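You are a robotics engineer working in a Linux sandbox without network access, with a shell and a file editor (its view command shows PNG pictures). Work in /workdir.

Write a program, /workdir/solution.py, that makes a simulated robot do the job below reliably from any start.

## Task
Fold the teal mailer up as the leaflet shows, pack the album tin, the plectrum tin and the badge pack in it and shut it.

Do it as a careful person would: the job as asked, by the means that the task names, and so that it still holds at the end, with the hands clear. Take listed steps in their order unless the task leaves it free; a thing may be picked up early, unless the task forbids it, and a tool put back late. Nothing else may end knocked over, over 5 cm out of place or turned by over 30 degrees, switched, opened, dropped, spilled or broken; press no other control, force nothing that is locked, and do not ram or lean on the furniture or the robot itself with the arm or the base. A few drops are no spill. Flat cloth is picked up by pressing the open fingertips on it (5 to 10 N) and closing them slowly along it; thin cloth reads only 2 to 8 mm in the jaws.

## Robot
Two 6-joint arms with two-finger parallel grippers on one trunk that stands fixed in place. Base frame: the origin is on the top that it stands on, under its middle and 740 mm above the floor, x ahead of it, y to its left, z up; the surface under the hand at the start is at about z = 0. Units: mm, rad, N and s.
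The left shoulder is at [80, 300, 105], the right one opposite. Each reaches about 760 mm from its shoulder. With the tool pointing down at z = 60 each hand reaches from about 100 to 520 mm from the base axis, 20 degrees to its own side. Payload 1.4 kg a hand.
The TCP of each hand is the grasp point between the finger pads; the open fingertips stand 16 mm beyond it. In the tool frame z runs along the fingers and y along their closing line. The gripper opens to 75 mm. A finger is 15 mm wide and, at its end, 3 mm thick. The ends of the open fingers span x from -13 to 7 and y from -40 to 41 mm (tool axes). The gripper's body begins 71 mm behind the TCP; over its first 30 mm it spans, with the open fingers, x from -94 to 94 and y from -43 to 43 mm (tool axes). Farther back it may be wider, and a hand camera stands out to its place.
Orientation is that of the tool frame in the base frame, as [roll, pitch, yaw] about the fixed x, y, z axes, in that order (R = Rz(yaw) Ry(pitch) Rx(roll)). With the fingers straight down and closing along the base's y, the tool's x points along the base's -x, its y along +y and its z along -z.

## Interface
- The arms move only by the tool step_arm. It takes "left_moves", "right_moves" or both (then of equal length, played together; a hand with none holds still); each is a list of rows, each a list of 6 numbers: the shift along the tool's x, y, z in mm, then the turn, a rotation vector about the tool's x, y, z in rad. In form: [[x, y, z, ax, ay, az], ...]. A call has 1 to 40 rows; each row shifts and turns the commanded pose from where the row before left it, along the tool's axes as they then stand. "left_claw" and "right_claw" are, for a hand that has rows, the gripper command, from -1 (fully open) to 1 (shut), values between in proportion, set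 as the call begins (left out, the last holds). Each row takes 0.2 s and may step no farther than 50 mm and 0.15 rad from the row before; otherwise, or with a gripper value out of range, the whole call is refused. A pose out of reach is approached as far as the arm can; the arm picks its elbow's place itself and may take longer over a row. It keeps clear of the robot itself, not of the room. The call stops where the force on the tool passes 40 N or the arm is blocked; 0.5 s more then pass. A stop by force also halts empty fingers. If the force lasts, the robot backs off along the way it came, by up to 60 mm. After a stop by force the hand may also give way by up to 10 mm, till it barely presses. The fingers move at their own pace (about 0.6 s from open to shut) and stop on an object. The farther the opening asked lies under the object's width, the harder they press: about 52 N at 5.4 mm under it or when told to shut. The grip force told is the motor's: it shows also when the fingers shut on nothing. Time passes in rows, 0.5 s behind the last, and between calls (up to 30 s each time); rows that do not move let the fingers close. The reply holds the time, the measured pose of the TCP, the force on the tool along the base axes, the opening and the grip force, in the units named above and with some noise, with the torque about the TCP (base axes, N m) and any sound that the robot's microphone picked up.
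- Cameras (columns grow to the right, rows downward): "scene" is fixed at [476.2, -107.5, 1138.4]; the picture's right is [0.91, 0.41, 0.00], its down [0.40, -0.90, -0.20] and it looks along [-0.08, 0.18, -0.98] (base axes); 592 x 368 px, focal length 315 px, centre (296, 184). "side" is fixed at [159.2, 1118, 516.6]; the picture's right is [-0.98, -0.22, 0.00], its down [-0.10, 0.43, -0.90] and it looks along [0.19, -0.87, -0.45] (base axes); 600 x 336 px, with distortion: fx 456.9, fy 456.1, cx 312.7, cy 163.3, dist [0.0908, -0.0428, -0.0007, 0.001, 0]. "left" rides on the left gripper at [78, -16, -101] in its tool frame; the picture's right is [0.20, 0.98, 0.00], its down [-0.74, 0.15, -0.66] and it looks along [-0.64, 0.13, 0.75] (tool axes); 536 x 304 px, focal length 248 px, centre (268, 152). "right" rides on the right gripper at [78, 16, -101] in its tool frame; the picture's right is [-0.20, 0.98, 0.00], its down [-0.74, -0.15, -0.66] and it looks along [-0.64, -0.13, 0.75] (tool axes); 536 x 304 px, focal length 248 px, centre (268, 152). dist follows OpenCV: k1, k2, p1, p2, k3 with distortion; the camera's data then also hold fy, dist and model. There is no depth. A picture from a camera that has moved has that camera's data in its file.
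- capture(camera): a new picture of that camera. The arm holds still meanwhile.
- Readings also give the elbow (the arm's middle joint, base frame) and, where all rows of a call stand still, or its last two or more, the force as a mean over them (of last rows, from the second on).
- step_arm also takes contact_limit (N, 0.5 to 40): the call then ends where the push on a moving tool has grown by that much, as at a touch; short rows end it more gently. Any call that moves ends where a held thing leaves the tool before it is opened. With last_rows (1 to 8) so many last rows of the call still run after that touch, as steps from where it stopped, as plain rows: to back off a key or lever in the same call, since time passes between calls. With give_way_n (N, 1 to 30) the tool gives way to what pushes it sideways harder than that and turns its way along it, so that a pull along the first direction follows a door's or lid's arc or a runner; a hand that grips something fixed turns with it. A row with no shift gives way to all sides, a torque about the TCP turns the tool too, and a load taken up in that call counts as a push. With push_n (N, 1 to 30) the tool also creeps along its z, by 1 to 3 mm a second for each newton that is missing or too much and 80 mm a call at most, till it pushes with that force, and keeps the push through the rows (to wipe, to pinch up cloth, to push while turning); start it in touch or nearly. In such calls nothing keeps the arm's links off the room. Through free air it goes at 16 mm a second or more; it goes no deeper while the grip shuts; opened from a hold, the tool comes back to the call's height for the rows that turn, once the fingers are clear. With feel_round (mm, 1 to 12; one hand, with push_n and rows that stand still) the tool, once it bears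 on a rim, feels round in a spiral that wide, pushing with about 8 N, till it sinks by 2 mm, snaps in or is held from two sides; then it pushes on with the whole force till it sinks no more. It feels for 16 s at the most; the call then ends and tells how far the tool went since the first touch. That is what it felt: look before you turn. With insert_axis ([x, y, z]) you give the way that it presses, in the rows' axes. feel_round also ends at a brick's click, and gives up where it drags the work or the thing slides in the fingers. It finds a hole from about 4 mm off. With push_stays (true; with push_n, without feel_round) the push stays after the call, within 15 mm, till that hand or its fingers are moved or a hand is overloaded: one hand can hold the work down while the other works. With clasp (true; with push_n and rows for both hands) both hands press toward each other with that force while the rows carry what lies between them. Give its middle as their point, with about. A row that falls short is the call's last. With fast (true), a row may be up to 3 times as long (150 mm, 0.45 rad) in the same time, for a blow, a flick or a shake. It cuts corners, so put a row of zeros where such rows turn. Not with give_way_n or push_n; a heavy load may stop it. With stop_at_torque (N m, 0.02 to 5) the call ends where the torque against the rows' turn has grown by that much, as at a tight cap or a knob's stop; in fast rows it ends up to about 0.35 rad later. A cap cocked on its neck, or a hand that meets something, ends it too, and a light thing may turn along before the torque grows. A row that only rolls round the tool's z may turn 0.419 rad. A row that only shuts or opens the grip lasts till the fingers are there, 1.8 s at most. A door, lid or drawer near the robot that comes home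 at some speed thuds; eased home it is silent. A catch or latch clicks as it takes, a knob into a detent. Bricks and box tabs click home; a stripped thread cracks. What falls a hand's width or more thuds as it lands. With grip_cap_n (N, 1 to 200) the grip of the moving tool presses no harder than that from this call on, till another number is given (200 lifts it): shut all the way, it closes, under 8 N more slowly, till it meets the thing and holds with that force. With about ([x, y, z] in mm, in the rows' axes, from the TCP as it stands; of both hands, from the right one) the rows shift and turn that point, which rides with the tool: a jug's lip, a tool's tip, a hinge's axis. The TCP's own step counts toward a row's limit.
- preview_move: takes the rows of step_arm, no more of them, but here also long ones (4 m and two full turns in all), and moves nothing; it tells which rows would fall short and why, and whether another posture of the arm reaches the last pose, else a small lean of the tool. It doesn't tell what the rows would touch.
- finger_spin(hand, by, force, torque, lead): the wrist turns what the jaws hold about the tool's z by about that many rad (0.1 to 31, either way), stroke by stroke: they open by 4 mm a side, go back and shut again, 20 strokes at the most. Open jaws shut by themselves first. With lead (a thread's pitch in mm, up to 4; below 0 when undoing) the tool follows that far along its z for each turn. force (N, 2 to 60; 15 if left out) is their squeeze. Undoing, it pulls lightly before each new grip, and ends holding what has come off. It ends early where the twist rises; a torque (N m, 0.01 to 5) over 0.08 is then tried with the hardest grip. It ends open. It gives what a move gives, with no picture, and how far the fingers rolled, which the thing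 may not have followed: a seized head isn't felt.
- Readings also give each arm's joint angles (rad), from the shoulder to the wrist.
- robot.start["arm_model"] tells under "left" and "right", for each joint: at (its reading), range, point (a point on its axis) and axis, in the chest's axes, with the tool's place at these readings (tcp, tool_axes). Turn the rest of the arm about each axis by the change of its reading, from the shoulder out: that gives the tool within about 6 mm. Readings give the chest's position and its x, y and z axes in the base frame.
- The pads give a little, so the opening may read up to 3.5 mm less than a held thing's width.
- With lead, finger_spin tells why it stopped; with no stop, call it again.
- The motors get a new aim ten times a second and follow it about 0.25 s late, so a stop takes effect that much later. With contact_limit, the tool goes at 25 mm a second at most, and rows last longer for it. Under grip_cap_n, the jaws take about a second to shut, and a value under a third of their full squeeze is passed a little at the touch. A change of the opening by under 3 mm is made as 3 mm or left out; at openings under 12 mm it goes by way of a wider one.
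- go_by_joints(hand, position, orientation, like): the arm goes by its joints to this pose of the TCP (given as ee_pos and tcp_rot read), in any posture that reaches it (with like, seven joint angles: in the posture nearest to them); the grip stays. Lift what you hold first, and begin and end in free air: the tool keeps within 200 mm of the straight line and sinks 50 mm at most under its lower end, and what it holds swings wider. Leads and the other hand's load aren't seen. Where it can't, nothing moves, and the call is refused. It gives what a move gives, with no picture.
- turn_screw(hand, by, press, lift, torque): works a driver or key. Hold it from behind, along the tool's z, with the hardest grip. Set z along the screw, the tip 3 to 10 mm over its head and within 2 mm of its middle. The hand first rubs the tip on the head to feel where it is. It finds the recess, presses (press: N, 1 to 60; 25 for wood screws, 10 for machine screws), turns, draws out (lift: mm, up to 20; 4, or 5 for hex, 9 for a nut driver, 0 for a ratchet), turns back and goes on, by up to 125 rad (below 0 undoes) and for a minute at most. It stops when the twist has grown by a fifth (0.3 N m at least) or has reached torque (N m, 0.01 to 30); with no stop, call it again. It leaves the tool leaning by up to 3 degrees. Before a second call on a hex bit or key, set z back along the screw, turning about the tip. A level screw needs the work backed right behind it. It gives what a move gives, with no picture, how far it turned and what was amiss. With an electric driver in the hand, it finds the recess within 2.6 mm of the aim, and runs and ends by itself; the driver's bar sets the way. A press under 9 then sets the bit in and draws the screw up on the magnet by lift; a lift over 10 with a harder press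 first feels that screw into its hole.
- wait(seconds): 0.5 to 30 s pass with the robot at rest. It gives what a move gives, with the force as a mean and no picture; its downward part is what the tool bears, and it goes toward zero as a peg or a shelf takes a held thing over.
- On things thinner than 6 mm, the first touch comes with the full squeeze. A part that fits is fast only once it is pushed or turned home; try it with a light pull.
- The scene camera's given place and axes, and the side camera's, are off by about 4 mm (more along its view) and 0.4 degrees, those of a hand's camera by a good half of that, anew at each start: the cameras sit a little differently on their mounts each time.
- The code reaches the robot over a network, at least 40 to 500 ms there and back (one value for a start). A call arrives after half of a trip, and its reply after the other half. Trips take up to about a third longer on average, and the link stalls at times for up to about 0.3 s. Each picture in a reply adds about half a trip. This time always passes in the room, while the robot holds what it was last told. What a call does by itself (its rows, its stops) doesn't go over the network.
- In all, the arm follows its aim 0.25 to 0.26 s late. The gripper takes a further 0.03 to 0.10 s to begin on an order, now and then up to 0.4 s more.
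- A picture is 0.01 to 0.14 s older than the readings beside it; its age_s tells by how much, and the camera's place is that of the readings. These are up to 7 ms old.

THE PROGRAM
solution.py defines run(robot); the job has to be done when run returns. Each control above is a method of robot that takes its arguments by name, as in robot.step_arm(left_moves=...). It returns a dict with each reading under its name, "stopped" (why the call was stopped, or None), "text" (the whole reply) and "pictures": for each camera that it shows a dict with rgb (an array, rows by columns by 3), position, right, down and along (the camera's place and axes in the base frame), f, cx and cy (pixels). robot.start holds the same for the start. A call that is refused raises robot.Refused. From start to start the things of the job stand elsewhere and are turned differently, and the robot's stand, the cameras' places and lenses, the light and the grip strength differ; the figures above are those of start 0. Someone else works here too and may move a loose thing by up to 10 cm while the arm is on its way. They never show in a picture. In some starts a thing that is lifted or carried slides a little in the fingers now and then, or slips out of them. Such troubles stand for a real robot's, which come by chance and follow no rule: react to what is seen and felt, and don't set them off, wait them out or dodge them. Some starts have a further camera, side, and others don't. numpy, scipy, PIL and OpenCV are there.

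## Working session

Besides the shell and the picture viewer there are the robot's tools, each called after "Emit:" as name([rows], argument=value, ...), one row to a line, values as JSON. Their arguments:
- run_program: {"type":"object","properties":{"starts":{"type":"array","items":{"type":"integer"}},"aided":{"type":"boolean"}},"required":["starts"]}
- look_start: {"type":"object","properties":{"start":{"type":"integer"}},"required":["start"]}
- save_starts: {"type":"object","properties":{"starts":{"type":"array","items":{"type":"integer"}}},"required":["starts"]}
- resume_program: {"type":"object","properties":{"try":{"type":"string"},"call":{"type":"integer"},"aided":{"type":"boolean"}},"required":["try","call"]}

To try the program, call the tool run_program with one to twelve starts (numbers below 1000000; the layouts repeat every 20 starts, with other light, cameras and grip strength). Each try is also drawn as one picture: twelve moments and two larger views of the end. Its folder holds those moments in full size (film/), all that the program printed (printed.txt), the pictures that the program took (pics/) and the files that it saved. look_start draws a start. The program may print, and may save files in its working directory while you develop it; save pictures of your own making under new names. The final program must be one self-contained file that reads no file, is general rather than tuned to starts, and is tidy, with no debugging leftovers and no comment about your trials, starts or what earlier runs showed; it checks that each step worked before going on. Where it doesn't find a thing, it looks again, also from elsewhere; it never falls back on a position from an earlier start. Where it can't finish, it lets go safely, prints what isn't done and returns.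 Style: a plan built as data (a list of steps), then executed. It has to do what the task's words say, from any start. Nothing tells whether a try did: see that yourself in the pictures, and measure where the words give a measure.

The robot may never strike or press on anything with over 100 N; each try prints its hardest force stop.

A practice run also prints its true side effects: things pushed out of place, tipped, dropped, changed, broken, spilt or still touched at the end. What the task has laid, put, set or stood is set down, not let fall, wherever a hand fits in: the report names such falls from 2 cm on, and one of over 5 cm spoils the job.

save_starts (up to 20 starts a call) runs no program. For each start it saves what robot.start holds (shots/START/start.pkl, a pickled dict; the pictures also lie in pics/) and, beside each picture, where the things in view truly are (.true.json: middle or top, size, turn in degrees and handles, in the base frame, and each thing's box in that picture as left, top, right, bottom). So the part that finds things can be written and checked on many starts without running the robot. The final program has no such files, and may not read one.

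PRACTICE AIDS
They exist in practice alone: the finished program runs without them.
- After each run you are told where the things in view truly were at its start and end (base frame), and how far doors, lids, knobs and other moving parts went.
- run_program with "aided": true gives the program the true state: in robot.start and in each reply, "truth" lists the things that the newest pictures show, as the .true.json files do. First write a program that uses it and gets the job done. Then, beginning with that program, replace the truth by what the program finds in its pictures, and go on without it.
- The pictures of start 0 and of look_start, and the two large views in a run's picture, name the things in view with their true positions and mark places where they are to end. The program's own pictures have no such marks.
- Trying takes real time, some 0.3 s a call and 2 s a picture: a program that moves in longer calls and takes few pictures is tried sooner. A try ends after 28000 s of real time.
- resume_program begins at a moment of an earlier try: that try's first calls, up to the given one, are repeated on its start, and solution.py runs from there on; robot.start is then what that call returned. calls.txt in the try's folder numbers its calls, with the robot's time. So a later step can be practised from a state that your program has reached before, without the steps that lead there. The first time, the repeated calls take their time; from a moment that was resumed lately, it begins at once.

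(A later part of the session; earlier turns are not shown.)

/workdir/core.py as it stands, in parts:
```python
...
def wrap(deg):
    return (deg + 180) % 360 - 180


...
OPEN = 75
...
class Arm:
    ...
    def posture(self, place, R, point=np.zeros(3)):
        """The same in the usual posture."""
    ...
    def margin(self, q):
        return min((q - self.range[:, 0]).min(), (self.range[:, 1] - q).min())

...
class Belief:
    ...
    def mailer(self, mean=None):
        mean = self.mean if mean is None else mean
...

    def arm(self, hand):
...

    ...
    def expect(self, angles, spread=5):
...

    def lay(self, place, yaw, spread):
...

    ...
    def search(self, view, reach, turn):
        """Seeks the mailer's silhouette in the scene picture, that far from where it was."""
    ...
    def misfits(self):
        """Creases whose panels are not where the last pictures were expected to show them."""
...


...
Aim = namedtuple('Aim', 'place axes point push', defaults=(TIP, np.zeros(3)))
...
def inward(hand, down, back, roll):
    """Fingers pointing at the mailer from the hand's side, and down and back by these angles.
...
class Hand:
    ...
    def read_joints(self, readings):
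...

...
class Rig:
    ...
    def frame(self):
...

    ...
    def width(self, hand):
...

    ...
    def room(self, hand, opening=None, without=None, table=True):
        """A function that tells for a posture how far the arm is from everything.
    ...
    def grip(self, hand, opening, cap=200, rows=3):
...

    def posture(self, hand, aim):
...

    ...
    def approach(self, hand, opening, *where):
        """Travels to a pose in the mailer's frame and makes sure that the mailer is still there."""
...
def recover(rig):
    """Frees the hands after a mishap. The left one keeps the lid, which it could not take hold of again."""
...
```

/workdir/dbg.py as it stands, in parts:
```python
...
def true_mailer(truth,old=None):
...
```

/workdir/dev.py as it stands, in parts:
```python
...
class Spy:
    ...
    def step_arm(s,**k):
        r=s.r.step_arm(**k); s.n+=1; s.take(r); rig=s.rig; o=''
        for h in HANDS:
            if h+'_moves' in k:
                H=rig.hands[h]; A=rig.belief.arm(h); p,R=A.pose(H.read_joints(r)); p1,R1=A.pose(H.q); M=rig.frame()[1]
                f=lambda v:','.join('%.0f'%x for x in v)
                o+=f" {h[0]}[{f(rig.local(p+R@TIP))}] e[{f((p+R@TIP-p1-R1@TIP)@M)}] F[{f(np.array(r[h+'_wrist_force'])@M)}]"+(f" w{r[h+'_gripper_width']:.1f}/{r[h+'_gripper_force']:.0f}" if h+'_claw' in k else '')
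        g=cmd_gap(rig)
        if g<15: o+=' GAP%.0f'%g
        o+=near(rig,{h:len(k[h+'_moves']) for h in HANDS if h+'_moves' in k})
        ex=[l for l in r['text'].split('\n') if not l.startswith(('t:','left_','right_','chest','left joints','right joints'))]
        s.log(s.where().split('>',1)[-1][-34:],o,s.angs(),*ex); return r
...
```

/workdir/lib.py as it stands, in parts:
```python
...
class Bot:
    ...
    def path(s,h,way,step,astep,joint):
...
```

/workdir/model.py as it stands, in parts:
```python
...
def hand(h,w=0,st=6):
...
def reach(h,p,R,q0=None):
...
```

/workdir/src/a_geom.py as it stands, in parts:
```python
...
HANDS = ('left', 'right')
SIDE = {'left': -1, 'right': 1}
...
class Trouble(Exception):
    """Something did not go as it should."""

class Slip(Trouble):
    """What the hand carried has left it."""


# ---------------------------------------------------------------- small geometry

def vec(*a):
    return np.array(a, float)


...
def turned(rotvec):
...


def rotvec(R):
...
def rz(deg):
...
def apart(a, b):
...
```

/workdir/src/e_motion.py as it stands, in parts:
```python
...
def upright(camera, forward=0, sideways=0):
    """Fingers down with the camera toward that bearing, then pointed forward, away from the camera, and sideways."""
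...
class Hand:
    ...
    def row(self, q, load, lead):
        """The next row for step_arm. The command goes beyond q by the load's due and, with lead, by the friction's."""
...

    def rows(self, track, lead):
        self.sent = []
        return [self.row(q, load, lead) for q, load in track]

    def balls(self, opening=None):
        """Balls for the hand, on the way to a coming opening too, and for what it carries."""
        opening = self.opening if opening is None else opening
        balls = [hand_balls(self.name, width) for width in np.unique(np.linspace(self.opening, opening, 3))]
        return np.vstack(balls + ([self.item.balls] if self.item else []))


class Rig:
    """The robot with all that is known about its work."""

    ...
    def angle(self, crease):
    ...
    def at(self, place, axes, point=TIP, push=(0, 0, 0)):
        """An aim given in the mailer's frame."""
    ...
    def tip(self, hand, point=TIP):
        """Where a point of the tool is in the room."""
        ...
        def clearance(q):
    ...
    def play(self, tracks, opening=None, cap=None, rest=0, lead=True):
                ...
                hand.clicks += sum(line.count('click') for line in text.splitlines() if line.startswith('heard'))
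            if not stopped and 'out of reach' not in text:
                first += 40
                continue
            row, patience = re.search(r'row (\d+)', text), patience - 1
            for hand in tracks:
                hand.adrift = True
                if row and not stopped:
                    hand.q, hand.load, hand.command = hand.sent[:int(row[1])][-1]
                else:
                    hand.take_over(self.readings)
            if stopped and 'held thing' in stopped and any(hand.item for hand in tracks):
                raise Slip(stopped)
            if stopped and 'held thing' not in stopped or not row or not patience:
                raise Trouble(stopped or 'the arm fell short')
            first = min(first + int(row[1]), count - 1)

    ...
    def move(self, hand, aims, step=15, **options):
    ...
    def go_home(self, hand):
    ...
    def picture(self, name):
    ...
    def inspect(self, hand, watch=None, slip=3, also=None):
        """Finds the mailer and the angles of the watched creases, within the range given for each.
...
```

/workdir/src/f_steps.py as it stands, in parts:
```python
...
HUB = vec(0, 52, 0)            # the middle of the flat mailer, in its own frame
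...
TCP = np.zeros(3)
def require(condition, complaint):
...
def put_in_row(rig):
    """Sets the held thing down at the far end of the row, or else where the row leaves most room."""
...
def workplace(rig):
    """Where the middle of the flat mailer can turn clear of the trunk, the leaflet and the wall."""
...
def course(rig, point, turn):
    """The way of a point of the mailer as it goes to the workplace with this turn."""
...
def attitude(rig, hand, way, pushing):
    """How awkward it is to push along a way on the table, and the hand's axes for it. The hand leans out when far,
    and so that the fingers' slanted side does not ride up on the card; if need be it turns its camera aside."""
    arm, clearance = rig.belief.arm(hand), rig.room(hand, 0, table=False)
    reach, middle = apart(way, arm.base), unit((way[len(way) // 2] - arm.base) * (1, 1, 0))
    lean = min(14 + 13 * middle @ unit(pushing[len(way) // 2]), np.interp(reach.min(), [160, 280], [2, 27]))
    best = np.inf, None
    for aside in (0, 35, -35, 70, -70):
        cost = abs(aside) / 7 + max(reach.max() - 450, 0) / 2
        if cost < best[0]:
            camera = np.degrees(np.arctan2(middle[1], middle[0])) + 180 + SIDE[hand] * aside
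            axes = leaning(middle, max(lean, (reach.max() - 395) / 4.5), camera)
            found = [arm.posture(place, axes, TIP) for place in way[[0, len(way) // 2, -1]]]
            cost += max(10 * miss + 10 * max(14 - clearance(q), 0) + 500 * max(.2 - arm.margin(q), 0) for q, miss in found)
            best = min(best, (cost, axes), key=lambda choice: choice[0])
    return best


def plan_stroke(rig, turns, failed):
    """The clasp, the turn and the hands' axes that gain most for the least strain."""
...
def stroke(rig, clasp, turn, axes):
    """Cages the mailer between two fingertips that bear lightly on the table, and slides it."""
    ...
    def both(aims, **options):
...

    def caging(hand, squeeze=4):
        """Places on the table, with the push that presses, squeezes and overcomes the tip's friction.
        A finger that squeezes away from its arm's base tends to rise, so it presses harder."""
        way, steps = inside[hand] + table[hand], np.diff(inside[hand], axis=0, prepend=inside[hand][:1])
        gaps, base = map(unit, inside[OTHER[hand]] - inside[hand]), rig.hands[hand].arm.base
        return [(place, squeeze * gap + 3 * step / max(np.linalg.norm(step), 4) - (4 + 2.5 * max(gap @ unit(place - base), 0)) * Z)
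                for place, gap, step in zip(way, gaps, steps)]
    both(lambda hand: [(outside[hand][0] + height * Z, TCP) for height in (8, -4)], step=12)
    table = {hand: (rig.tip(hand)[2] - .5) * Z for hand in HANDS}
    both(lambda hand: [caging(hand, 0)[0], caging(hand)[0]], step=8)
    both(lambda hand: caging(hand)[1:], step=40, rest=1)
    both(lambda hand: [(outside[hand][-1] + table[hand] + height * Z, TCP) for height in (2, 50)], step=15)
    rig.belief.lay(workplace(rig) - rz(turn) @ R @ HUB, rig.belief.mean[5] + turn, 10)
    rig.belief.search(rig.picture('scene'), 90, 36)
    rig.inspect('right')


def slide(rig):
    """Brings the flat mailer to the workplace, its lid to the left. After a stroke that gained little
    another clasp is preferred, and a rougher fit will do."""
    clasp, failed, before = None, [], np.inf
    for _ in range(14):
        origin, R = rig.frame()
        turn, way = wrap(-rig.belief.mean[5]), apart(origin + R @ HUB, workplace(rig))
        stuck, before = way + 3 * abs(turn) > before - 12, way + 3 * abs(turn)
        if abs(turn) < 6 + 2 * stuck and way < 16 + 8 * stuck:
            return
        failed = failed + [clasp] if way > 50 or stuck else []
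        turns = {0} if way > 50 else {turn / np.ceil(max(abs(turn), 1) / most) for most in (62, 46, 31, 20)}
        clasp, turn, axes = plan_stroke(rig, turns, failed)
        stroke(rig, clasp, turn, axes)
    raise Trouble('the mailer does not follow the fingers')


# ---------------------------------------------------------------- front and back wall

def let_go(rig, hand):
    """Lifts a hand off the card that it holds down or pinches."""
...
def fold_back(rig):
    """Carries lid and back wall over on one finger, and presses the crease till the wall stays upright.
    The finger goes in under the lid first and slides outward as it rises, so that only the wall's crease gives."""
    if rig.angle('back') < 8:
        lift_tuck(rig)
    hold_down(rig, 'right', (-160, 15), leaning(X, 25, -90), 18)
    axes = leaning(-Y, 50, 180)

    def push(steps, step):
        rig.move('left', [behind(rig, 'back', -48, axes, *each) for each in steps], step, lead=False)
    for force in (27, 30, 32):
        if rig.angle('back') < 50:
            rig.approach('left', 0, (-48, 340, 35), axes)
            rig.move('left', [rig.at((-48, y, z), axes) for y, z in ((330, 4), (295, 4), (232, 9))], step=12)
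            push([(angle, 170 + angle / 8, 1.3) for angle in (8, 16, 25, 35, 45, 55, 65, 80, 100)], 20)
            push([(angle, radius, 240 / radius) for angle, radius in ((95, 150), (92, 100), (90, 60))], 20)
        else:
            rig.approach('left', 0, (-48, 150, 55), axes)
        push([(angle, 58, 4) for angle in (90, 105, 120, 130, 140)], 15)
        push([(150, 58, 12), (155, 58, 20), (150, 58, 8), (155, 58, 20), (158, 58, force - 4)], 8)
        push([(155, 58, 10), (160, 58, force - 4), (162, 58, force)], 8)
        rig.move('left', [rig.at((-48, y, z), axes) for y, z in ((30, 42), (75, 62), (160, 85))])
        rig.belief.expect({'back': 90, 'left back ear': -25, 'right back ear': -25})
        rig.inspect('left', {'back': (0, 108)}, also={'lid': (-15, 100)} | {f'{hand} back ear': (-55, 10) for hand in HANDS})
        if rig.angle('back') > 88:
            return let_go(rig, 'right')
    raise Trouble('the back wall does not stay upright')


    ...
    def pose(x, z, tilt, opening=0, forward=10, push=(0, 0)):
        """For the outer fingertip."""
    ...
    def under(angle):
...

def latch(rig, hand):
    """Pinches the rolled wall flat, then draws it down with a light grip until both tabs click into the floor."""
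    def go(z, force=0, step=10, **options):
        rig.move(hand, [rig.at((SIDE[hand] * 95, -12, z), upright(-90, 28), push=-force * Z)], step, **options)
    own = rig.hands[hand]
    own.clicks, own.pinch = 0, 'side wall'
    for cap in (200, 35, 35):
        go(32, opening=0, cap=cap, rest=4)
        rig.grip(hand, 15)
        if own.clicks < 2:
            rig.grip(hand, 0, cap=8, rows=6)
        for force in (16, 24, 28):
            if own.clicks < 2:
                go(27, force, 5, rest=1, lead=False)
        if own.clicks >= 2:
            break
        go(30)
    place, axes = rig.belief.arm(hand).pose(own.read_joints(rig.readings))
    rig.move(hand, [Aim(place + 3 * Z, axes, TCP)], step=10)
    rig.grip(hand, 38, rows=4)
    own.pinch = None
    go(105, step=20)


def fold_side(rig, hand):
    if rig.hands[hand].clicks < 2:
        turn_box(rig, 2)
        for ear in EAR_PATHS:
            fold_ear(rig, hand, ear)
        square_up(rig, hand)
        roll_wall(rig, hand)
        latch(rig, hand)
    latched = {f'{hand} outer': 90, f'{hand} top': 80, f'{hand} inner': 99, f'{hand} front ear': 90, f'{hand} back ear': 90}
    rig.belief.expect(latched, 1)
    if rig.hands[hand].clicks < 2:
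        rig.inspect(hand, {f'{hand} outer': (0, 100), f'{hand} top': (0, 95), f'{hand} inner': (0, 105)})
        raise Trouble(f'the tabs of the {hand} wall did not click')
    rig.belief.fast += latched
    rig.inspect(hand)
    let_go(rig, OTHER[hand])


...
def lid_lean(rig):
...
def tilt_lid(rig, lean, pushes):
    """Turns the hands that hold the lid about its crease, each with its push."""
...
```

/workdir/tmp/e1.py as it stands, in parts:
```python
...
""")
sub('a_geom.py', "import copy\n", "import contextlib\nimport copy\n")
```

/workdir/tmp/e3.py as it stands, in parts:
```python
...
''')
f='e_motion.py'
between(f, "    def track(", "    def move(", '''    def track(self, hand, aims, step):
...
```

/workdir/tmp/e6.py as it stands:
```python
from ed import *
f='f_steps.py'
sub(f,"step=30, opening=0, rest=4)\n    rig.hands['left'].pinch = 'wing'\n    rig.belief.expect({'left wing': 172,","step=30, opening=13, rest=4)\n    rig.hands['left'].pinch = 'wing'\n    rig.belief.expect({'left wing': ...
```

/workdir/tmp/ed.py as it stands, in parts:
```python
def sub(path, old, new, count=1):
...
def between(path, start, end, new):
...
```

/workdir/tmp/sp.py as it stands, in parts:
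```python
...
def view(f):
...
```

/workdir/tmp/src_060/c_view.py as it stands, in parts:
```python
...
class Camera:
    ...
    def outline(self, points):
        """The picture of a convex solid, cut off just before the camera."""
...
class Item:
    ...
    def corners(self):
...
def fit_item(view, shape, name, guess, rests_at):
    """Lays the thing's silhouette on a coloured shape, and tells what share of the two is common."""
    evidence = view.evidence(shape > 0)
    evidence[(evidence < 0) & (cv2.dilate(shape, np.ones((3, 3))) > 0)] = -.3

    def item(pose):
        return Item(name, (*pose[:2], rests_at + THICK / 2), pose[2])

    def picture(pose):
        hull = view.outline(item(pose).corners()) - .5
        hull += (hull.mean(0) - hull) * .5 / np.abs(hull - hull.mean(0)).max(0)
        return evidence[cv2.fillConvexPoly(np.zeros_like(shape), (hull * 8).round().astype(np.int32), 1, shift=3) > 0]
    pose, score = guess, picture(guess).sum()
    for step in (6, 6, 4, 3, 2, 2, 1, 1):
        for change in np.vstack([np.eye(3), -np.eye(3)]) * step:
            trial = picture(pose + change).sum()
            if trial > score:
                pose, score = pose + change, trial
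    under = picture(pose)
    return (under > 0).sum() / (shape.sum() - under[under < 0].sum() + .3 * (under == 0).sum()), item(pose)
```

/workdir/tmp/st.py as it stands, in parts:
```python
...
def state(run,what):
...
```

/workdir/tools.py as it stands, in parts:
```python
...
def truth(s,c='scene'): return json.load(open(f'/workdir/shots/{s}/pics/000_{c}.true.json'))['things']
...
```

View /workdir/tmp/v.png

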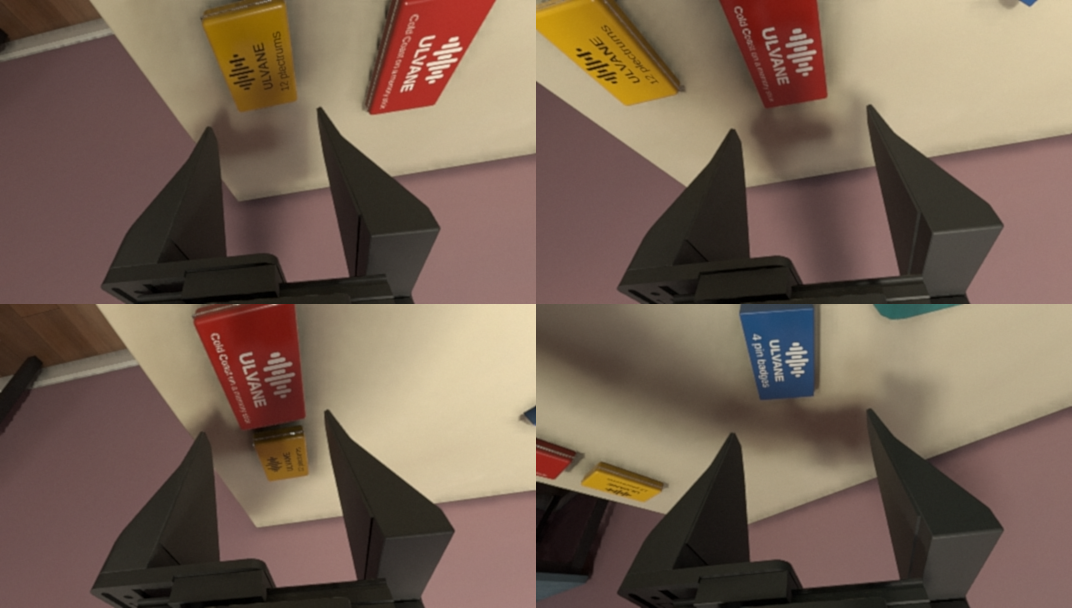

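```bash
cd /workdir; for s in 24 30 36; do echo == $s; awk '/## fold the left wing/,/## shut the lid/' runs/060_start$s/log.txt | grep -vE "vantage|go_home|LOOK" | sed -E 's/[a-z_>]*>([a-z_]+>[a-z_]+) /\1 /; s/-0([],])/0\1/g; s/t=.*@/@/' | cut -c1-170; done; for s in 23 26 29 31; do tail -3 runs/060_start$s/log.txt | cut -c1-150; done
```

```text
== 24
426 ## fold the left wing @318,-27,0,-93 10:53
427 approach>travel  r[48,-60,105] e[1,0,0] F[-2,2,2] w49.1 
430 hold_front>pinch_front  r[48,-60,44] e[1,-1,-1] F[-2,0,2] 
431 pinch_front>grip  r[50,-60,43] e[3,-1,-3] F[1,-1,1] w2.1 
432 approach>travel  l[-187,129,126] e[0,-3,-4] F[0,-2,0] w75.0 
435 fold_left_wing  l[-56,65,126] e[-3,-3,-4] F[-3,-4,0] lWg=134
436 fold_left_wing  l[-59,60,129] e[-1,-4,-1] F[-1,3,0] w5.7 L=0 lWg=172
437 let_go>grip  r[50,-59,42] e[3,-1,-3] F[0,0,1] w48.9 
438 let_go  r[49,-58,103] e[2,0,-3] F[1,-2,-3] 
438 ## fold the right wing @318,-28,0,-92 10:54
439 approach>travel  r[179,90,131] e[1,-2,-3] F[1,-2,0] w0.0 B=90
442 fold_right_wing  r[80,25,128] e[6,3,-6] F[4,3,2] rWg=106
443 fold_right_wing  l[-60,25,116] e[-2,-3,-1] F[-2,5,1] r[78,-3,93] e[5,3,-1] F[3,3,2] L=37 @323,-29,1,-90
444 fold_right_wing  l[-59,21,114] e[-1,-3,0] F[-1,2,2] r[144,-17,117] e[1,-1,-2] F[-3,-3,-2] L=42 rWg=88
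449 ## tuck the flap in @323,-31,2,-90 10:56
450 bend_tuck>travel  r[25,-13,230] e[0,-1,-2] F[1,-3,0] w74.3 
451 bend_tuck  r[32,-19,129] e[7,9,1] F[2,-4,2] L=44 T=79 @334,-25,0,-87
452 bend_tuck  r[28,-16,128] e[3,4,3] F[1,-3,2] w71.0 T=81
453 bend_tuck  r[26,-15,126] e[1,2,4] F[0,3,6] w63.2 T=91
454 bend_tuck  r[26,-12,125] e[1,2,5] F[0,5,6] w53.5 T=104 @332,-25,0,-88
455 bend_tuck  r[27,-9,123] e[2,1,4] F[-1,3,5] w47.2 T=115
456 bend_tuck  r[27,-6,122] e[2,1,5] F[1,0,2] w38.0 T=129 @330,-26,0,-88
457 tilt_lid  l[-63,12,92] e[-3,2,-4] F[-1,3,2] r[27,-18,91] e[2,1,4] F[-2,2,4] L=67
458 tuck_in  r[26,-18,94] e[1,1,1] F[1,0,-2] w62.2 T=113 @332,-25,0,-88
459 tuck_in  r[72,-33,134] e[2,-1,-1] F[-2,-1,-3] NEAR:rfore-behind3 T=105
461 ## shut the lid @332,-25,0,-88 10:57
== 30
420 ## fold the left wing @333,-21,0,-90 10:51
421 approach>travel  r[48,-58,103] e[1,0,-2] F[-1,1,1] w49.0 
424 hold_front>pinch_front  r[48,-58,44] e[1,1,-1] F[1,0,3] 
425 pinch_front>grip  r[48,-58,44] e[1,0,-2] F[0,-1,1] w2.3 
426 approach>travel  l[-187,134,131] e[1,3,1] F[0,1,1] w75.1 
429 fold_left_wing  l[-54,68,127] e[-1,0,-3] F[-1,-7,-1] lWg=135
430 fold_left_wing  l[-56,62,129] e[2,-4,-1] F[1,2,0] w5.8 lWg=172 @335,-22,0,-90
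431 let_go>grip  r[48,-57,43] e[1,1,-2] F[0,0,1] w49.3 
432 let_go  r[49,-58,103] e[2,1,-2] F[-1,0,-2] 
432 ## fold the right wing @336,-23,0,-89 10:53
433 approach>travel  r[176,93,132] e[-2,1,-2] F[2,1,-2] w0.0 
436 fold_right_wing  r[81,32,130] e[7,7,-4] F[4,2,2] rWg=106
437 fold_right_wing  l[-57,27,116] e[1,-3,-1] F[-1,3,1] r[78,1,93] e[4,5,-1] F[2,3,2] L=37 @342,-22,0,-87
438 fold_right_wing  l[-57,24,114] e[1,-3,0] F[-1,2,1] r[143,-12,117] e[0,2,-2] F[-3,-4,-1] L=42 rWg=88
443 ## tuck the flap in @344,-23,1,-86 10:54
444 bend_tuck>travel  r[22,-10,230] e[-3,2,-1] F[1,-2,-2] w75.1 
445 bend_tuck  r[29,-18,130] e[4,8,2] F[2,-4,3] L=45 T=75 @356,-16,0,-83
446 bend_tuck  r[28,-17,130] e[3,2,5] F[1,-3,5] w71.6 
447 bend_tuck  r[26,-15,128] e[1,1,5] F[2,0,5] w63.5 T=87
448 bend_tuck  r[26,-12,125] e[1,1,5] F[1,3,7] w53.9 T=99 @353,-17,0,-84
449 bend_tuck  r[26,-9,124] e[1,0,5] F[0,1,6] w47.3 T=110
450 bend_tuck  r[25,-5,124] e[0,1,6] F[1,1,6] w37.7 T=124
451 tilt_lid  l[-61,13,91] e[-3,4,-4] F[-2,2,2] r[25,-17,91] e[0,0,3] F[1,0,7] L=68 @355,-16,0,-84
452 tuck_in  r[26,-16,94] e[1,1,2] F[1,0,-2] w62.1 T=110
453 tuck_in  r[71,-31,134] e[1,0,-2] F[-1,0,-3] T=105
470 !! Trying to tuck the flap in: the cameras do not make out the tuck.
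471 tilt_lid  l[-55,12,113] e[-3,0,-5] F[1,0,0] L=42 T=69 @347,-20,1,-85
477 bend_tuck>travel  r[24,-12,227] e[-1,0,-4] F[-1,-3,-2] w75.1 
478 bend_tuck  r[29,-16,121] e[4,11,-8] F[1,-4,0] T=99
479 bend_tuck  r[28,-17,123] e[3,3,-3] F[2,-3,0] w71.3 T=97 @349,-19,0,-84
480 bend_tuck  r[26,-17,121] e[1,0,-2] F[0,4,4] w61.5 T=108 @347,-18,0,-85
481 bend_tuck  r[26,-15,120] e[1,-1,0] F[-1,3,5] w53.6 T=118
482 bend_tuck  r[27,-13,118] e[2,-2,-1] F[1,0,2] w48.4 T=126 @345,-19,0,-86
483 bend_tuck  r[27,-10,118] e[2,-3,0] F[1,2,7] w37.4 T=138
484 tilt_lid  l[-57,4,92] e[-1,0,-6] F[-2,0,0] r[27,-20,88] e[2,-1,1] F[1,2,4] L=66 @348,-19,0,-85
485 tuck_in  r[27,-20,89] e[2,-1,-3] F[1,1,-3] w61.8 T=118 @352,-17,0,-84
486 tuck_in  r[70,-34,134] e[0,-1,-1] F[-1,-1,-2] T=105
503 ## shut the lid @352,-18,0,-84 10:58
== 36
394 ## fold the left wing @318,-14,0,-91 10:47
395 approach>travel  r[47,-61,106] e[0,-1,0] F[-3,2,2] w49.1 
398 hold_front>pinch_front  r[47,-60,46] e[0,-1,0] F[1,-1,3] 
399 pinch_front>grip  r[47,-61,46] e[0,-1,0] F[0,-1,3] w2.3 
400 approach>travel  l[-189,132,133] e[-2,1,3] F[-1,-1,2] w74.9 
403 fold_left_wing  l[-56,63,125] e[-3,-5,-5] F[-1,-4,0] lWg=134
404 fold_left_wing  l[-61,58,126] e[-3,-5,-4] F[0,3,1] w5.5 lWg=172
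405 let_go>grip  r[47,-60,45] e[0,-1,-1] F[0,0,2] w49.4 
406 let_go  r[46,-59,104] e[0,-1,-2] F[2,0,-3]  @318,-15,0,-89
406 ## fold the right wing @318,-15,0,-89 10:48
407 approach>travel  r[177,90,132] e[-1,-2,-2] F[-2,-5,-1] w0.0 T=19
410 fold_right_wing  r[78,25,130] e[4,2,-4] F[4,1,2] rWg=106
411 fold_right_wing  l[-62,25,114] e[-4,-3,-3] F[0,3,1] r[76,-8,93] e[3,-1,-1] F[3,5,3] L=36 @321,-15,1,-87
412 fold_right_wing  l[-60,20,113] e[-2,-4,-1] F[0,1,2] r[144,-19,117] e[0,-3,-2] F[-1,0,0] L=40 rWg=88 @322,-17,4,-88
420 ## tuck the flap in @322,-17,3,-88 10:49
421 bend_tuck>travel  r[27,-15,229] e[2,-3,-3] F[2,-2,-3] w74.9 
422 bend_tuck  r[31,-19,128] e[6,7,-2] F[5,-7,0] L=43 T=79 @329,-11,0,-86
423 bend_tuck  r[26,-17,129] e[1,3,3] F[0,-1,4] w71.2 
424 bend_tuck  r[24,-16,128] e[-1,0,4] F[-1,3,5] w60.8 T=89
425 bend_tuck  r[24,-14,126] e[-1,-1,4] F[-1,3,6] w54.6 T=99
426 bend_tuck  r[24,-10,124] e[-1,-1,4] F[0,2,6] w45.8 T=113 @327,-11,0,-86
427 bend_tuck  r[25,-7,123] e[0,-2,5] F[-1,2,6] w39.3 T=123
428 tilt_lid  l[-65,14,90] e[-6,3,-5] F[-2,1,3] r[24,-20,89] e[-1,-2,2] F[0,0,6] L=68
429 tuck_in  r[24,-18,93] e[-1,0,0] F[0,0,-2] w62.4 T=111 @329,-10,0,-86
430 tuck_in  r[71,-34,133] e[1,-2,-2] F[-2,-1,-2] T=105
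435 ## shut the lid @328,-11,0,-86 10:51
361   LOOK right d[7,2,1.0]
361 !! Trying to slide the mailer into place: the mailer does not follow the fingers.
361 ## END t=410 cpu=36  @341,-95,0,-5
518   LOOK left d[-3,-4,-0.8]
518 !! Trying to fold the left wing: the mailer does not stay put.
518 ## END t=958 cpu=84 F=90 B=89 T=18 lFE=90 lBE=90 lO=90 lW=80 lI=100 rFE=90 rBE=90 rO=90 rW=80 rI=99 @326,-13,0,-89
450   LOOK right d[-2,-3,-0.5]
450 !! Trying to fold the right wing: the right hand cannot reach [ 425. -188.  134.].
450 ## END t=824 cpu=86 F=91 B=90 T=16 lFE=90 lBE=90 lWg=172 lO=90 lW=80 lI=99 rFE=90 rBE=90 rO=90 rW=79 rI=100 @322,-64,0,-84
529   LOOK left d[-5,-3,-1.1]
529 !! Trying to fold the left wing: the mailer does not stay put.
529 ## END t=886 cpu=90 F=91 B=89 T=17 lFE=90 lBE=90 lWg=-6 lO=90 lW=80 lI=100 rFE=90 rBE=90 rO=90 rW=80 rI=100 @329,-15,0,-91
```

```bash
cd /workdir; for f in runs/060_start*/log.txt runs/058*/log.txt runs/059*/log.txt runs/057*/log.txt; do awk '/## fold the right wing/,/## tuck the/' $f | grep -E "LOOK|MISFIT|!!" | grep rWg | sed -E 's/right d\[[^]]*\]//' | tr '\n' ';' | sed -E 's/  +/ /g' | cut -c1-400; echo; done | grep .; grep -n "preview" lib.py | head; sed -n 1,60p tmp/fake.py
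```

```text
446 LOOK L:44/42(71,95/101) T:20/21(41,50/51) rWg:96/88(13,13/13?);449 LOOK rWg:89/88(29,29/30);
453 LOOK L:42/41(66,106/114) T:22/20(40,44/46) rWg:96/88(14,15/15?);456 LOOK rWg:90/88(21,21/28);
469 LOOK L:42/42(69,131/135) T:19/18(42,74/74) rWg:91/88(13,13/13);
440 LOOK L:44/42(73,114/114) T:17/17(42,78/78) rWg:102/88(13,16/16?);443 LOOK rWg:90/88(12,12/13);
424 LOOK L:43/42(72,104/106) T:15/15(42,44/44) rWg:96/88(11,11/11?);427 LOOK rWg:90/88(25,25/28);
460 LOOK L:43/42(70,127/136) T:20/19(42,55/55) rWg:93/88(13,13/13?);463 LOOK rWg:88/88(28,28/28);
414 LOOK L:42/40(71,121/126) T:19/19(42,51/51) rWg:100/88(13,13/13?);417 LOOK rWg:103/88(16,16/22);420 LOOK rWg:90/88(15,15/17);
429 LOOK L:43/42(70,160/168) T:18/18(41,78/79) rWg:106/88(10,20/23?);432 LOOK rWg:89/88(29,29/32);
467 LOOK L:44/42(67,129/139) T:15/16(42,82/82) rWg:95/88(12,22/23?);470 LOOK rWg:89/88(26,26/28);
444 LOOK L:42/41(72,139/143) T:18/18(42,53/53) rWg:107/88(9,22/24?);447 LOOK rWg:89/88(14,14/15);
483 LOOK L:44/42(76,135/137) T:17/16(42,69/69) rWg:98/88(12,12/12?);486 LOOK rWg:90/88(30,30/31);
400 LOOK L:42/42(70,138/144) T:16/16(42,52/52) rWg:95/88(13,26/26?);403 LOOK rWg:89/88(27,29/33);
475 LOOK L:44/42(69,128/134) T:18/18(42,81/81) rWg:95/88(12,21/22?);478 LOOK rWg:91/88(30,39/41);
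"""kinematic dry run with a rendered mailer: catches code errors, reach and room problems"""
import sys,os; sys.path.insert(0,'/workdir'); os.makedirs('/tmp/dry',exist_ok=True); os.chdir('/tmp/dry')
if os.path.exists('log.txt'): os.remove('log.txt')
import dev, core
from dbg import *
from tools import load,truth
class Fake:
    def go_by_joints(s,**k): return dict(s.S)
    class Refused(Exception): pass
    def __init__(s,n):
        s.start=load(n); s.S=dict(s.start); s.arm={h:Arm(s.S['arm_model'][h],vec(0,0,105)) for h in HANDS}; s.q={h:np.array(s.S[h+'_joint angles'])[JOINTS] for h in HANDS}
        s.pose={h:(np.array(s.S[h+'_ee_pos']),Rotation.from_euler('xyz',s.S[h+'_tcp_rot']).as_matrix()) for h in HANDS}; s.T={t['name']:t for t in truth(n)}; s.t=0; s.worst=0
    def capture(s,camera): return {'pictures':{camera:s.start['pictures'][camera]}}
    def step_arm(s,**k):
        rig=dev.SPY.rig
        for h in HANDS:
            for r in k.get(h+'_moves',[]):
                assert np.linalg.norm(r[:3])<=50 and np.linalg.norm(r[3:])<=.15
                p,R=s.pose[h]; s.pose[h]=(p+R@r[:3],R@turned(r[3:])); s.q[h],e=s.arm[h].solve(*s.pose[h],s.q[h])
            if h+'_moves' in k:
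                H=rig.hands[h]; m=min(s.arm[h].margin(q) for q in H.trail[-len(k[h+'_moves']):])
                if m<.06: dev.SPY.log('   MARGIN',h,round(m,2),np.minimum(H.q-H.arm.range[:,0],H.arm.range[:,1]-H.q).round(2))
                s.S[h+'_joint angles']=list(np.insert(H.q,2,0)); s.S[h+'_ee_pos']=s.pose[h][0]; s.n=len(k[h+'_moves'])
            if h+'_claw' in k:
                w=37.5*(1-k[h+'_claw']); near=[i for i in rig.items.values() if apart(i.centre,s.pose[h][0])<40]
                s.S[h+'_gripper_width']=max(w,near[0].kind.width if near else 2.3)
        s.t+=.2*s.n+.5; s.S.update(t=s.t,text='t: 1\nheard: click, click' if k.get('grip_cap_n')==8 else 't: 1'); return dict(s.S)
def main(n,until=None):
    F=Fake(n); m=true_mailer(truth(n)); st={'n':0}
    def search(B,view,reach,turn):
        if turn==180: B.lay(m.place,m.yaw,3)
    def absorb(B,views,watch): B.tally[:]=50; B.cov=np.diag(np.minimum(np.diag(B.cov),1)); return True
    items={k:Item(k,F.T[k]['centre'],F.T[k]['yaw']) for k in KINDS if k in F.T}
    for k,p in zip(KINDS,((330,-330),(450,-300),(400,-200))): items.setdefault(k,Item(k,(*p,8),30))
    rel=core.set_down
    def release(rig,aims):
        H=rig.hands['right']; items[H.item[0]]=Item(H.item[0],(*aims[-1].place[:2],8),0); rel(rig,aims)
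    def draw_near(rig,item):
        dn(rig,item); items[item.name]=Item(item.name,item.centre-100*unit((item.centre-rig.hands['right'].arm.base)*(1,1,0)),item.yaw)
    dn=core.draw_near; core.draw_near=draw_near
    Belief.search=search; Belief.absorb=absorb; core.spot=lambda v,name,z=0:copy.copy(items[name]); core.set_down=release
    dev.go(F,until=until); core.set_down=rel; core.draw_near=dn
if __name__=='__main__':
    for n in sys.argv[2:]: main(int(n),sys.argv[1] or None)
```

```bash
cd /workdir; cp -r src tmp/src_063; cat > tmp/e64.py <<'E'
from ed import *
sub('a_geom.py','''class Slip(Trouble):
    """What the hand carried has left it."""
''','''class Slip(Trouble):
    """What the hand carried has left it."""


class Bump(Trouble):
    """The robot stopped because a hand met too much force."""
''')
sub('e_motion.py','''    def rows(self, track, lead):
        self.sent = []
        return [self.row(q, load, lead) for q, load in track]
''','''    def rows(self, track, lead):
        self.sent = [(self.q, self.load, self.command)]
        return [self.row(q, load, lead) for q, load in track]

    def wind_back(self, row, text):
        """The call ended with this row; the reply's text tells by how much this hand fell short in it."""
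        short = re.search(self.name + r' hand out of reach.*?short by ([\\d.]+) mm and ([\\d.]+) rad', text)
        (q0, load0, (p0, R0)), (q, load, (p, R)) = self.sent[row - 1:row + 1]
        turn, missing = rotvec(R0.T @ R), vec(*short.groups()) if short else np.zeros(2)
        done = np.maximum(1 - missing / (apart(p, p0) + .1, np.linalg.norm(turn) + .001), 0)
        self.q, self.load = q0 + (q - q0) * done.mean(), load0 + (load - load0) * done.mean()
        self.command = p0 + (p - p0) * done[0], R0 @ turned(turn * done[1])
''')
sub('e_motion.py','''                    hand.q, hand.load, hand.command = hand.sent[:int(row[1])][-1]
''','''                    hand.wind_back(int(row[1]), text)
''')
sub('e_motion.py','''            if stopped and 'held thing' not in stopped or not row or not patience:
                raise Trouble(stopped or 'the arm fell short')
''','''            if stopped and 'held thing' not in stopped:
                raise Bump(stopped)
            if not row or not patience or 'other arm' in text:
                raise Trouble(stopped or 'the arm fell short')
''')
# spot: what lies beyond the picture's border counts against a fit
sub('c_view.py','''    under = picture(pose)
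    return (under > 0).sum() / (shape.sum() - under[under < 0].sum() + .3 * (under == 0).sum()), item(pose)
''','''    under = picture(pose)
    unseen = (under == 0).sum() + 2 * max(cv2.contourArea(view.outline(item(pose).corners())) - len(under), 0)
    return (under > 0).sum() / (shape.sum() - under[under < 0].sum() + .3 * unseen), item(pose)
''')
# slide
sub('f_steps.py','''            cost += max(10 * miss + 10 * max(14 - clearance(q), 0) + 500 * max(.2 - arm.margin(q), 0) for q, miss in found)
''','''            cost += max(10 * miss + np.interp(clearance(q), [-2, 4, 14], [500, 100, 0]) + 500 * max(.2 - arm.margin(q), 0)
                        for q, miss in found)
''')
between('f_steps.py','''    both(lambda hand: [(outside[hand][0] + height * Z, TCP) for height in (8, -4)], step=12)''','''def slide(rig):''','''    with contextlib.suppress(Bump):
        both(lambda hand: [(outside[hand][0] - 4 * Z, TCP)], step=5)
    table = {hand: (rig.tip(hand)[2] - .5) * Z for hand in HANDS}
    with contextlib.suppress(Bump):
        both(lambda hand: [caging(hand, 0)[0], caging(hand)[0]], step=8)
        both(lambda hand: caging(hand)[1:], step=40, rest=1)
    reached = {hand: apart(inside[hand], rig.tip(hand)).argmin() for hand in HANDS}
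    both(lambda hand: [(outside[hand][reached[hand]] + table[hand] + height * Z, TCP) for height in (2, 50)], step=15)
    hubs, index = course(rig, HUB, turn), max(reached.values())
    turn *= index / (len(hubs) - 1)
    rig.belief.lay(hubs[index] - rz(turn) @ R @ HUB, rig.belief.mean[5] + turn, 10)
    rig.belief.search(rig.picture('scene'), 90, 36)
    rig.inspect('right')


''')
sub('f_steps.py','''        clasp, turn, axes = plan_stroke(rig, turns, failed)
        stroke(rig, clasp, turn, axes)
''','''        clasp, turn, axes = plan_stroke(rig, turns, failed)
        try:
            stroke(rig, clasp, turn, axes)
        except Trouble as trouble:
            print(f'Sliding the mailer: {trouble}.')
            recover(rig)
''')
sub('f_steps.py','''        if rig.angle('back') > 88:
            return let_go(rig, 'right')
''','''        if rig.angle('back') > 88:
            rig.go_home('left')
            return let_go(rig, 'right')
''')
between('f_steps.py','def latch(rig, hand):','def fold_side(','''def latch(rig, hand):
    """Pinches the rolled wall flat, then draws it down with a light grip until both tabs click into the floor.
    By turns, the grip is eased while the hand pushes, and the push is raised while the grip is light."""
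    def go(z, force=0, step=10, **options):
        rig.move(hand, [rig.at((SIDE[hand] * 95, -12, z), upright(-90, 28), push=-force * Z)], step, **options)

    def push(force, **options):
        if own.clicks < 2 and rig.tip(hand)[2] > 12:
            go(28, force, 5, lead=False, **options)
    own = rig.hands[hand]
    own.clicks, own.pinch = 0, 'side wall'
    for count in range(6):
        go(32, opening=0, cap=35 if count else 200, rest=4)
        if count % 2 == 0:
            for cap in (30, 20, 13, 8):
                push(22, opening=0, cap=cap, rest=2)
        else:
            for force in (16, 24, 28):
                push(force, rest=1)
        if own.clicks >= 2:
            break
        ease_off(rig, hand, 15)
    ease_off(rig, hand, 38)
    own.pinch = None
    go(105, step=20)


''')
E
echo
```

```text
(no output)
```

```bash
cd /workdir/tmp; python - <<'E'
s=open('e64.py').read()
i=s.index("between('f_steps.py','def latch(rig, hand):'")
s=s[:i]+r"""
between('f_steps.py','def latch(rig, hand):','def fold_side(','''def latch(rig, hand):
    \"\"\"Pinches the rolled wall flat, then draws it down with a light grip until both tabs click into the floor.
    By turns, the grip is eased under a steady push, and the push is raised under a fresh, light grip.\"\"\"
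    def go(z, force=0, step=10, **options):
        rig.move(hand, [rig.at((SIDE[hand] * 95, -12, z), upright(-90, 28), push=-force * Z)], step, **options)
    own = rig.hands[hand]
    own.clicks, own.pinch = 0, 'side wall'
    for count in range(6):
        go(32, opening=0, cap=35 if count else 200, rest=4)
        if count % 2:
            rig.grip(hand, 15)
            rig.grip(hand, 0, cap=8, rows=6)
        for force, cap in ((16, 8), (24, 8), (28, 8)) if count % 2 else ((22, 30), (22, 20), (22, 13), (22, 8)):
            if own.clicks < 2 and rig.tip(hand)[2] > 12:
                go(27, force, 5, cap=cap, rest=2, lead=False)
        place, axes = rig.belief.arm(hand).pose(own.read_joints(rig.readings))
        rig.move(hand, [Aim(place + 3 * Z, axes, TCP)], step=10)
        if own.clicks >= 2:
            break
        rig.grip(hand, 15)
        go(32)
    rig.grip(hand, 38, rows=4)
    own.pinch = None
    go(105, step=20)


''')
sub('f_steps.py','''        rig.inspect(hand, {f'{hand} outer': (0, 100), f'{hand} top': (0, 95), f'{hand} inner': (0, 105)})
''','''        rig.inspect(hand, also={f'{hand} outer': (0, 100), f'{hand} top': (0, 95), f'{hand} inner': (0, 105)})
''')
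sub('f_steps.py','''    rig.hands['left'].pinch = 'wing'
    rig.belief.expect(''','''    if not 3.5 < rig.width('left') < 9:
        rig.grip('left', OPEN)
        raise Trouble('the lid and its wing are not between the fingers')
    rig.hands['left'].pinch = 'wing'
    rig.belief.expect(''')
sub('f_steps.py','''    rig.approach('right', 0, (178, 92, 134), inward('right', 30, 15, 70))
''','''    if lid_lean(rig) > 10:
        tilt_lid(rig, 0, {'left': TCP})
    rig.approach('right', 0, (178, 92, 134), inward('right', 30, 15, 70))
''')
sub('f_steps.py','''also={'tuck': (-5, 100), 'right wing': (-10, 115)})
''','''also={'tuck': (-5, 100), 'right wing': (-10, 115)})
    require(rig.angle('right wing') > 75, 'the right wing is not inside the box')
''')
sub('f_steps.py','''        if lid_lean(rig) > 61 and rig.angle('tuck') > 88:
''','''        if lid_lean(rig) > 61 and rig.angle('tuck') > 88 and 'tuck' not in rig.belief.misfits():
''')
sub('f_steps.py','''        if lid_lean(rig) > 81:
''','''        if lid_lean(rig) > 81 and 'lid' not in rig.belief.misfits():
''')
sub('g_plan.py','''        if own.item:
            put_in_row(rig)
''','''        if own.item:
            put_in_row(rig)
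    for hand, own in rig.hands.items():
        with contextlib.suppress(Trouble):
            if not own.pinch:
                rig.go_home(hand)
''')
"""
open('e64.py','w').write(s)
E
python e64.py; cd ..; sed -i "s/if h+'_claw' in k else '')/if h+'_claw' in k or 'grip_cap_n' in k else '')/" dev.py; python build.py; cat > tmp/t_slide.py <<'E'
from st import *
import core,time
rig,true=state('063_start54','slide')
for hand in HANDS: rig.hands[hand].opening=0
rng=np.random.default_rng(int(sys.argv[1]))
poses=[(207,71,158)]+[(rng.uniform(170,400),rng.uniform(-60,170),rng.uniform(-180,180)) for _ in range(int(sys.argv[2]))]
for x,y,yaw in poses:
    rig.belief.lay(vec(x,y,0),yaw,3); m=rig.belief.mailer()
    if min(apart(p.corners@R.T+t,0).min() for p,R,t in m.slabs)<60: continue
    o,R=rig.frame(); turn,way=wrap(-yaw),apart(o+R@HUB,workplace(rig))
    turns={0} if way>50 else {turn/np.ceil(max(abs(turn),1)/most) for most in (62,46,31,20)}
    try:
        clasp,turn,axes=plan_stroke(rig,turns,[]); o=[]
        for h,(c,out) in zip(HANDS,clasp):
            q,miss=rig.posture(h,Aim(course(rig,c+24*out,turn)[0]+35*Z,axes[h])); o.append((round(miss),round(rig.room(h,0)(q))))
        print(round(x),round(y),round(yaw),[c[:2].tolist() for c,_ in clasp],o)
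    except Trouble as e: print(round(x),round(y),round(yaw),e)
E
cd tmp; time python t_slide.py 0 50
```

```text
317 2 -165 [[-148.0, -59.0], [81.0, 241.0]] [(0, 31), (0, 29)]
310 108 16 [[81.0, 241.0], [-148.0, -59.0]] [(0, 32), (0, 34)]
385 128 -179 [[148.0, -59.0], [-81.0, 241.0]] [(0, 34), (0, 32)]
367 -52 83 [[81.0, 241.0], [-148.0, -59.0]] [(0, 33), (0, 32)]
312 28 179 [[148.0, -59.0], [-81.0, 241.0]] [(0, 33), (0, 32)]
396 98 54 [[148.0, 59.0], [-148.0, -59.0]] [(0, 32), (0, 32)]
328 29 -131 [[-148.0, -59.0], [81.0, 241.0]] [(0, 32), (0, 33)]
336 61 -68 [[-148.0, 59.0], [148.0, -59.0]] [(0, 32), (0, 32)]
252 71 -64 [[-148.0, 59.0], [148.0, -59.0]] [(0, 29), (0, 32)]
307 18 -39 [[-81.0, 241.0], [148.0, -59.0]] [(0, 33), (0, 31)]
375 -8 44 [[148.0, 59.0], [-148.0, -59.0]] [(0, 27), (0, 32)]
353 -7 -161 [[-148.0, -59.0], [148.0, 59.0]] [(0, 32), (0, 33)]
263 -14 -147 [[-148.0, -59.0], [81.0, 241.0]] [(0, 32), (0, 33)]
216 157 -49 [[-81.0, 241.0], [148.0, -59.0]] [(0, 33), (0, 31)]
271 160 0 [[-81.0, 241.0], [148.0, -59.0]] [(0, 19), (0, 29)]
388 46 93 [[148.0, 59.0], [-148.0, -59.0]] [(0, 32), (0, 32)]
284 62 103 [[148.0, -59.0], [-148.0, 59.0]] [(0, 32), (0, 32)]
384 -34 82 [[81.0, 241.0], [-148.0, -59.0]] [(0, 33), (0, 32)]
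383 163 -175 [[148.0, -59.0], [-81.0, 241.0]] [(0, 34), (0, 31)]
369 166 165 [[148.0, -59.0], [-81.0, 241.0]] [(0, 33), (0, 32)]
359 50 -96 [[-148.0, -59.0], [148.0, 59.0]] [(0, 32), (0, 32)]
354 152 -84 [[-148.0, 59.0], [148.0, -59.0]] [(0, 32), (0, 33)]
294 42 155 [[148.0, -59.0], [-81.0, 241.0]] [(0, 33), (0, 32)]
344 58 154 [[148.0, -59.0], [-81.0, 241.0]] [(0, 33), (0, 32)]
299 0 -93 [[-148.0, -59.0], [148.0, 59.0]] [(0, 17), (0, 32)]
374 -8 -135 [[-148.0, -59.0], [148.0, 59.0]] [(0, 27), (0, 33)]
356 69 -76 [[-148.0, 59.0], [148.0, -59.0]] [(0, 32), (0, 32)]
391 25 19 [[81.0, 241.0], [-148.0, -59.0]] [(0, 32), (0, 34)]
307 135 -128 [[-148.0, -59.0], [81.0, 241.0]] [(0, 32), (0, 33)]
359 36 119 [[148.0, -59.0], [-148.0, 59.0]] [(0, 32), (0, 33)]
real	0m1.844s
user	0m1.922s
sys	0m0.053s
```

```bash
cd /workdir/tmp; sed -i 's/<60: continue/<45 and (x,y)!=(207,71): continue/; s/rng.uniform(170,400),rng.uniform(-60,170)/rng.uniform(170,260),rng.uniform(0,170)/' t_slide.py; time python t_slide.py 0 80; python - <<'E'
import sys; sys.path.insert(0,'/workdir')
from dbg import *
from tools import truth
for n in range(20):
    m=true_mailer(truth(n)); print(n,m.place.round()[:2],round(m.yaw),end='; ')
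E
```

```text
207 71 158 the hands cannot get at the mailer
254 139 -179 [[-148.0, -59.0], [81.0, 241.0]] [(0, 31), (0, 34)]
186 147 15 [[50.0, 313.0], [50.0, -131.5]] [(0, 34), (0, 33)]
258 117 54 [[148.0, 59.0], [-148.0, -59.0]] [(0, 32), (0, 32)]
232 66 -131 [[-148.0, -59.0], [81.0, 241.0]] [(0, 26), (0, 33)]
235 89 -68 [[-148.0, 59.0], [148.0, -59.0]] [(0, 34), (0, 33)]
202 97 -64 [[-148.0, 59.0], [148.0, -59.0]] [(0, 32), (0, 33)]
223 57 -39 [[-81.0, 241.0], [148.0, -59.0]] [(0, 33), (0, 31)]
250 39 44 [[148.0, 59.0], [-148.0, -59.0]] [(0, 32), (0, 33)]
188 160 -49 [[-81.0, 241.0], [148.0, -59.0]] [(0, 33), (0, 31)]
210 162 0 [[50.0, 313.0], [50.0, -131.5]] [(0, 33), (0, 32)]
208 105 178 [[-148.0, -59.0], [81.0, 241.0]] [(0, 31), (0, 30)]
253 165 -175 [[-148.0, -59.0], [81.0, 241.0]] [(0, 32), (0, 34)]
248 167 165 [[-50.0, -131.5], [-50.0, 313.0]] [(0, 33), (0, 34)]
183 165 140 the hands cannot get at the mailer
244 82 -96 [[-148.0, 59.0], [148.0, -59.0]] [(0, 32), (0, 33)]
242 157 -84 [[-148.0, 59.0], [148.0, -59.0]] [(0, 32), (0, 33)]
174 124 41 [[148.0, 59.0], [-148.0, -59.0]] [(0, 33), (0, 8)]
221 44 -93 [[-148.0, -59.0], [148.0, 59.0]] [(0, 14), (0, 32)]
250 38 -135 [[-148.0, -59.0], [81.0, 241.0]] [(0, 32), (0, 33)]
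243 95 -76 [[-148.0, 59.0], [148.0, -59.0]] [(0, 25), (0, 33)]
249 87 -56 [[-81.0, 241.0], [148.0, -59.0]] [(0, 33), (0, 31)]
260 54 -114 [[-148.0, 59.0], [148.0, -59.0]] [(0, 33), (0, 33)]
249 138 60 [[148.0, 59.0], [-148.0, -59.0]] [(0, 25), (0, 32)]
247 42 -129 [[-148.0, -59.0], [148.0, 59.0]] [(0, 33), (0, 32)]
230 121 -120 [[-148.0, -59.0], [148.0, 59.0]] [(0, 34), (0, 33)]
222 33 9 [[50.0, 313.0], [50.0, -131.5]] [(0, 34), (0, 33)]
221 1 98 [[148.0, -59.0], [-148.0, 59.0]] [(0, 32), (0, 21)]
258 100 -65 [[-148.0, 59.0], [148.0, -59.0]] [(0, 25), (0, 32)]
222 102 166 [[-148.0, -59.0], [81.0, 241.0]] [(0, 30), (0, 23)]
186 66 -157 [[-148.0, -59.0], [81.0, 241.0]] [(0, 32), (0, 34)]
235 15 -38 [[-81.0, 241.0], [148.0, -59.0]] [(0, 33), (0, 31)]
227 84 -121 [[-148.0, -59.0], [148.0, 59.0]] [(0, 34), (0, 33)]
211 86 104 [[148.0, -59.0], [-148.0, 59.0]] [(0, 33), (0, 33)]
243 83 176 [[148.0, -59.0], [-81.0, 241.0]] [(0, 25), (0, 32)]
0 [213.  84.] -88; 1 [294. 111.] 75; 2 [416.  39.] -93; 3 [217.  71.] -27; 4 [173. 106.] -122; 5 [342.  38.] -79; 6 [372.  46.] 86; 7 [304. 211.] 156; 8 [257. 158.] 8; 9 [393.  31.] -4; 10 [328.  80.] 20; 11 [382. 129.] 132; 12 [218.  58.] -3; 13 [221. 106.] -137; 14 [185. 136.] 175; 15 [346.  16.] 37; 16 [371. 120.] 13; 17 [310. 102.] -95; 18 [296. 179.] 179; 19 [268. 130.] -114; 
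real	0m3.880s
user	0m4.000s
sys	0m0.032s
```

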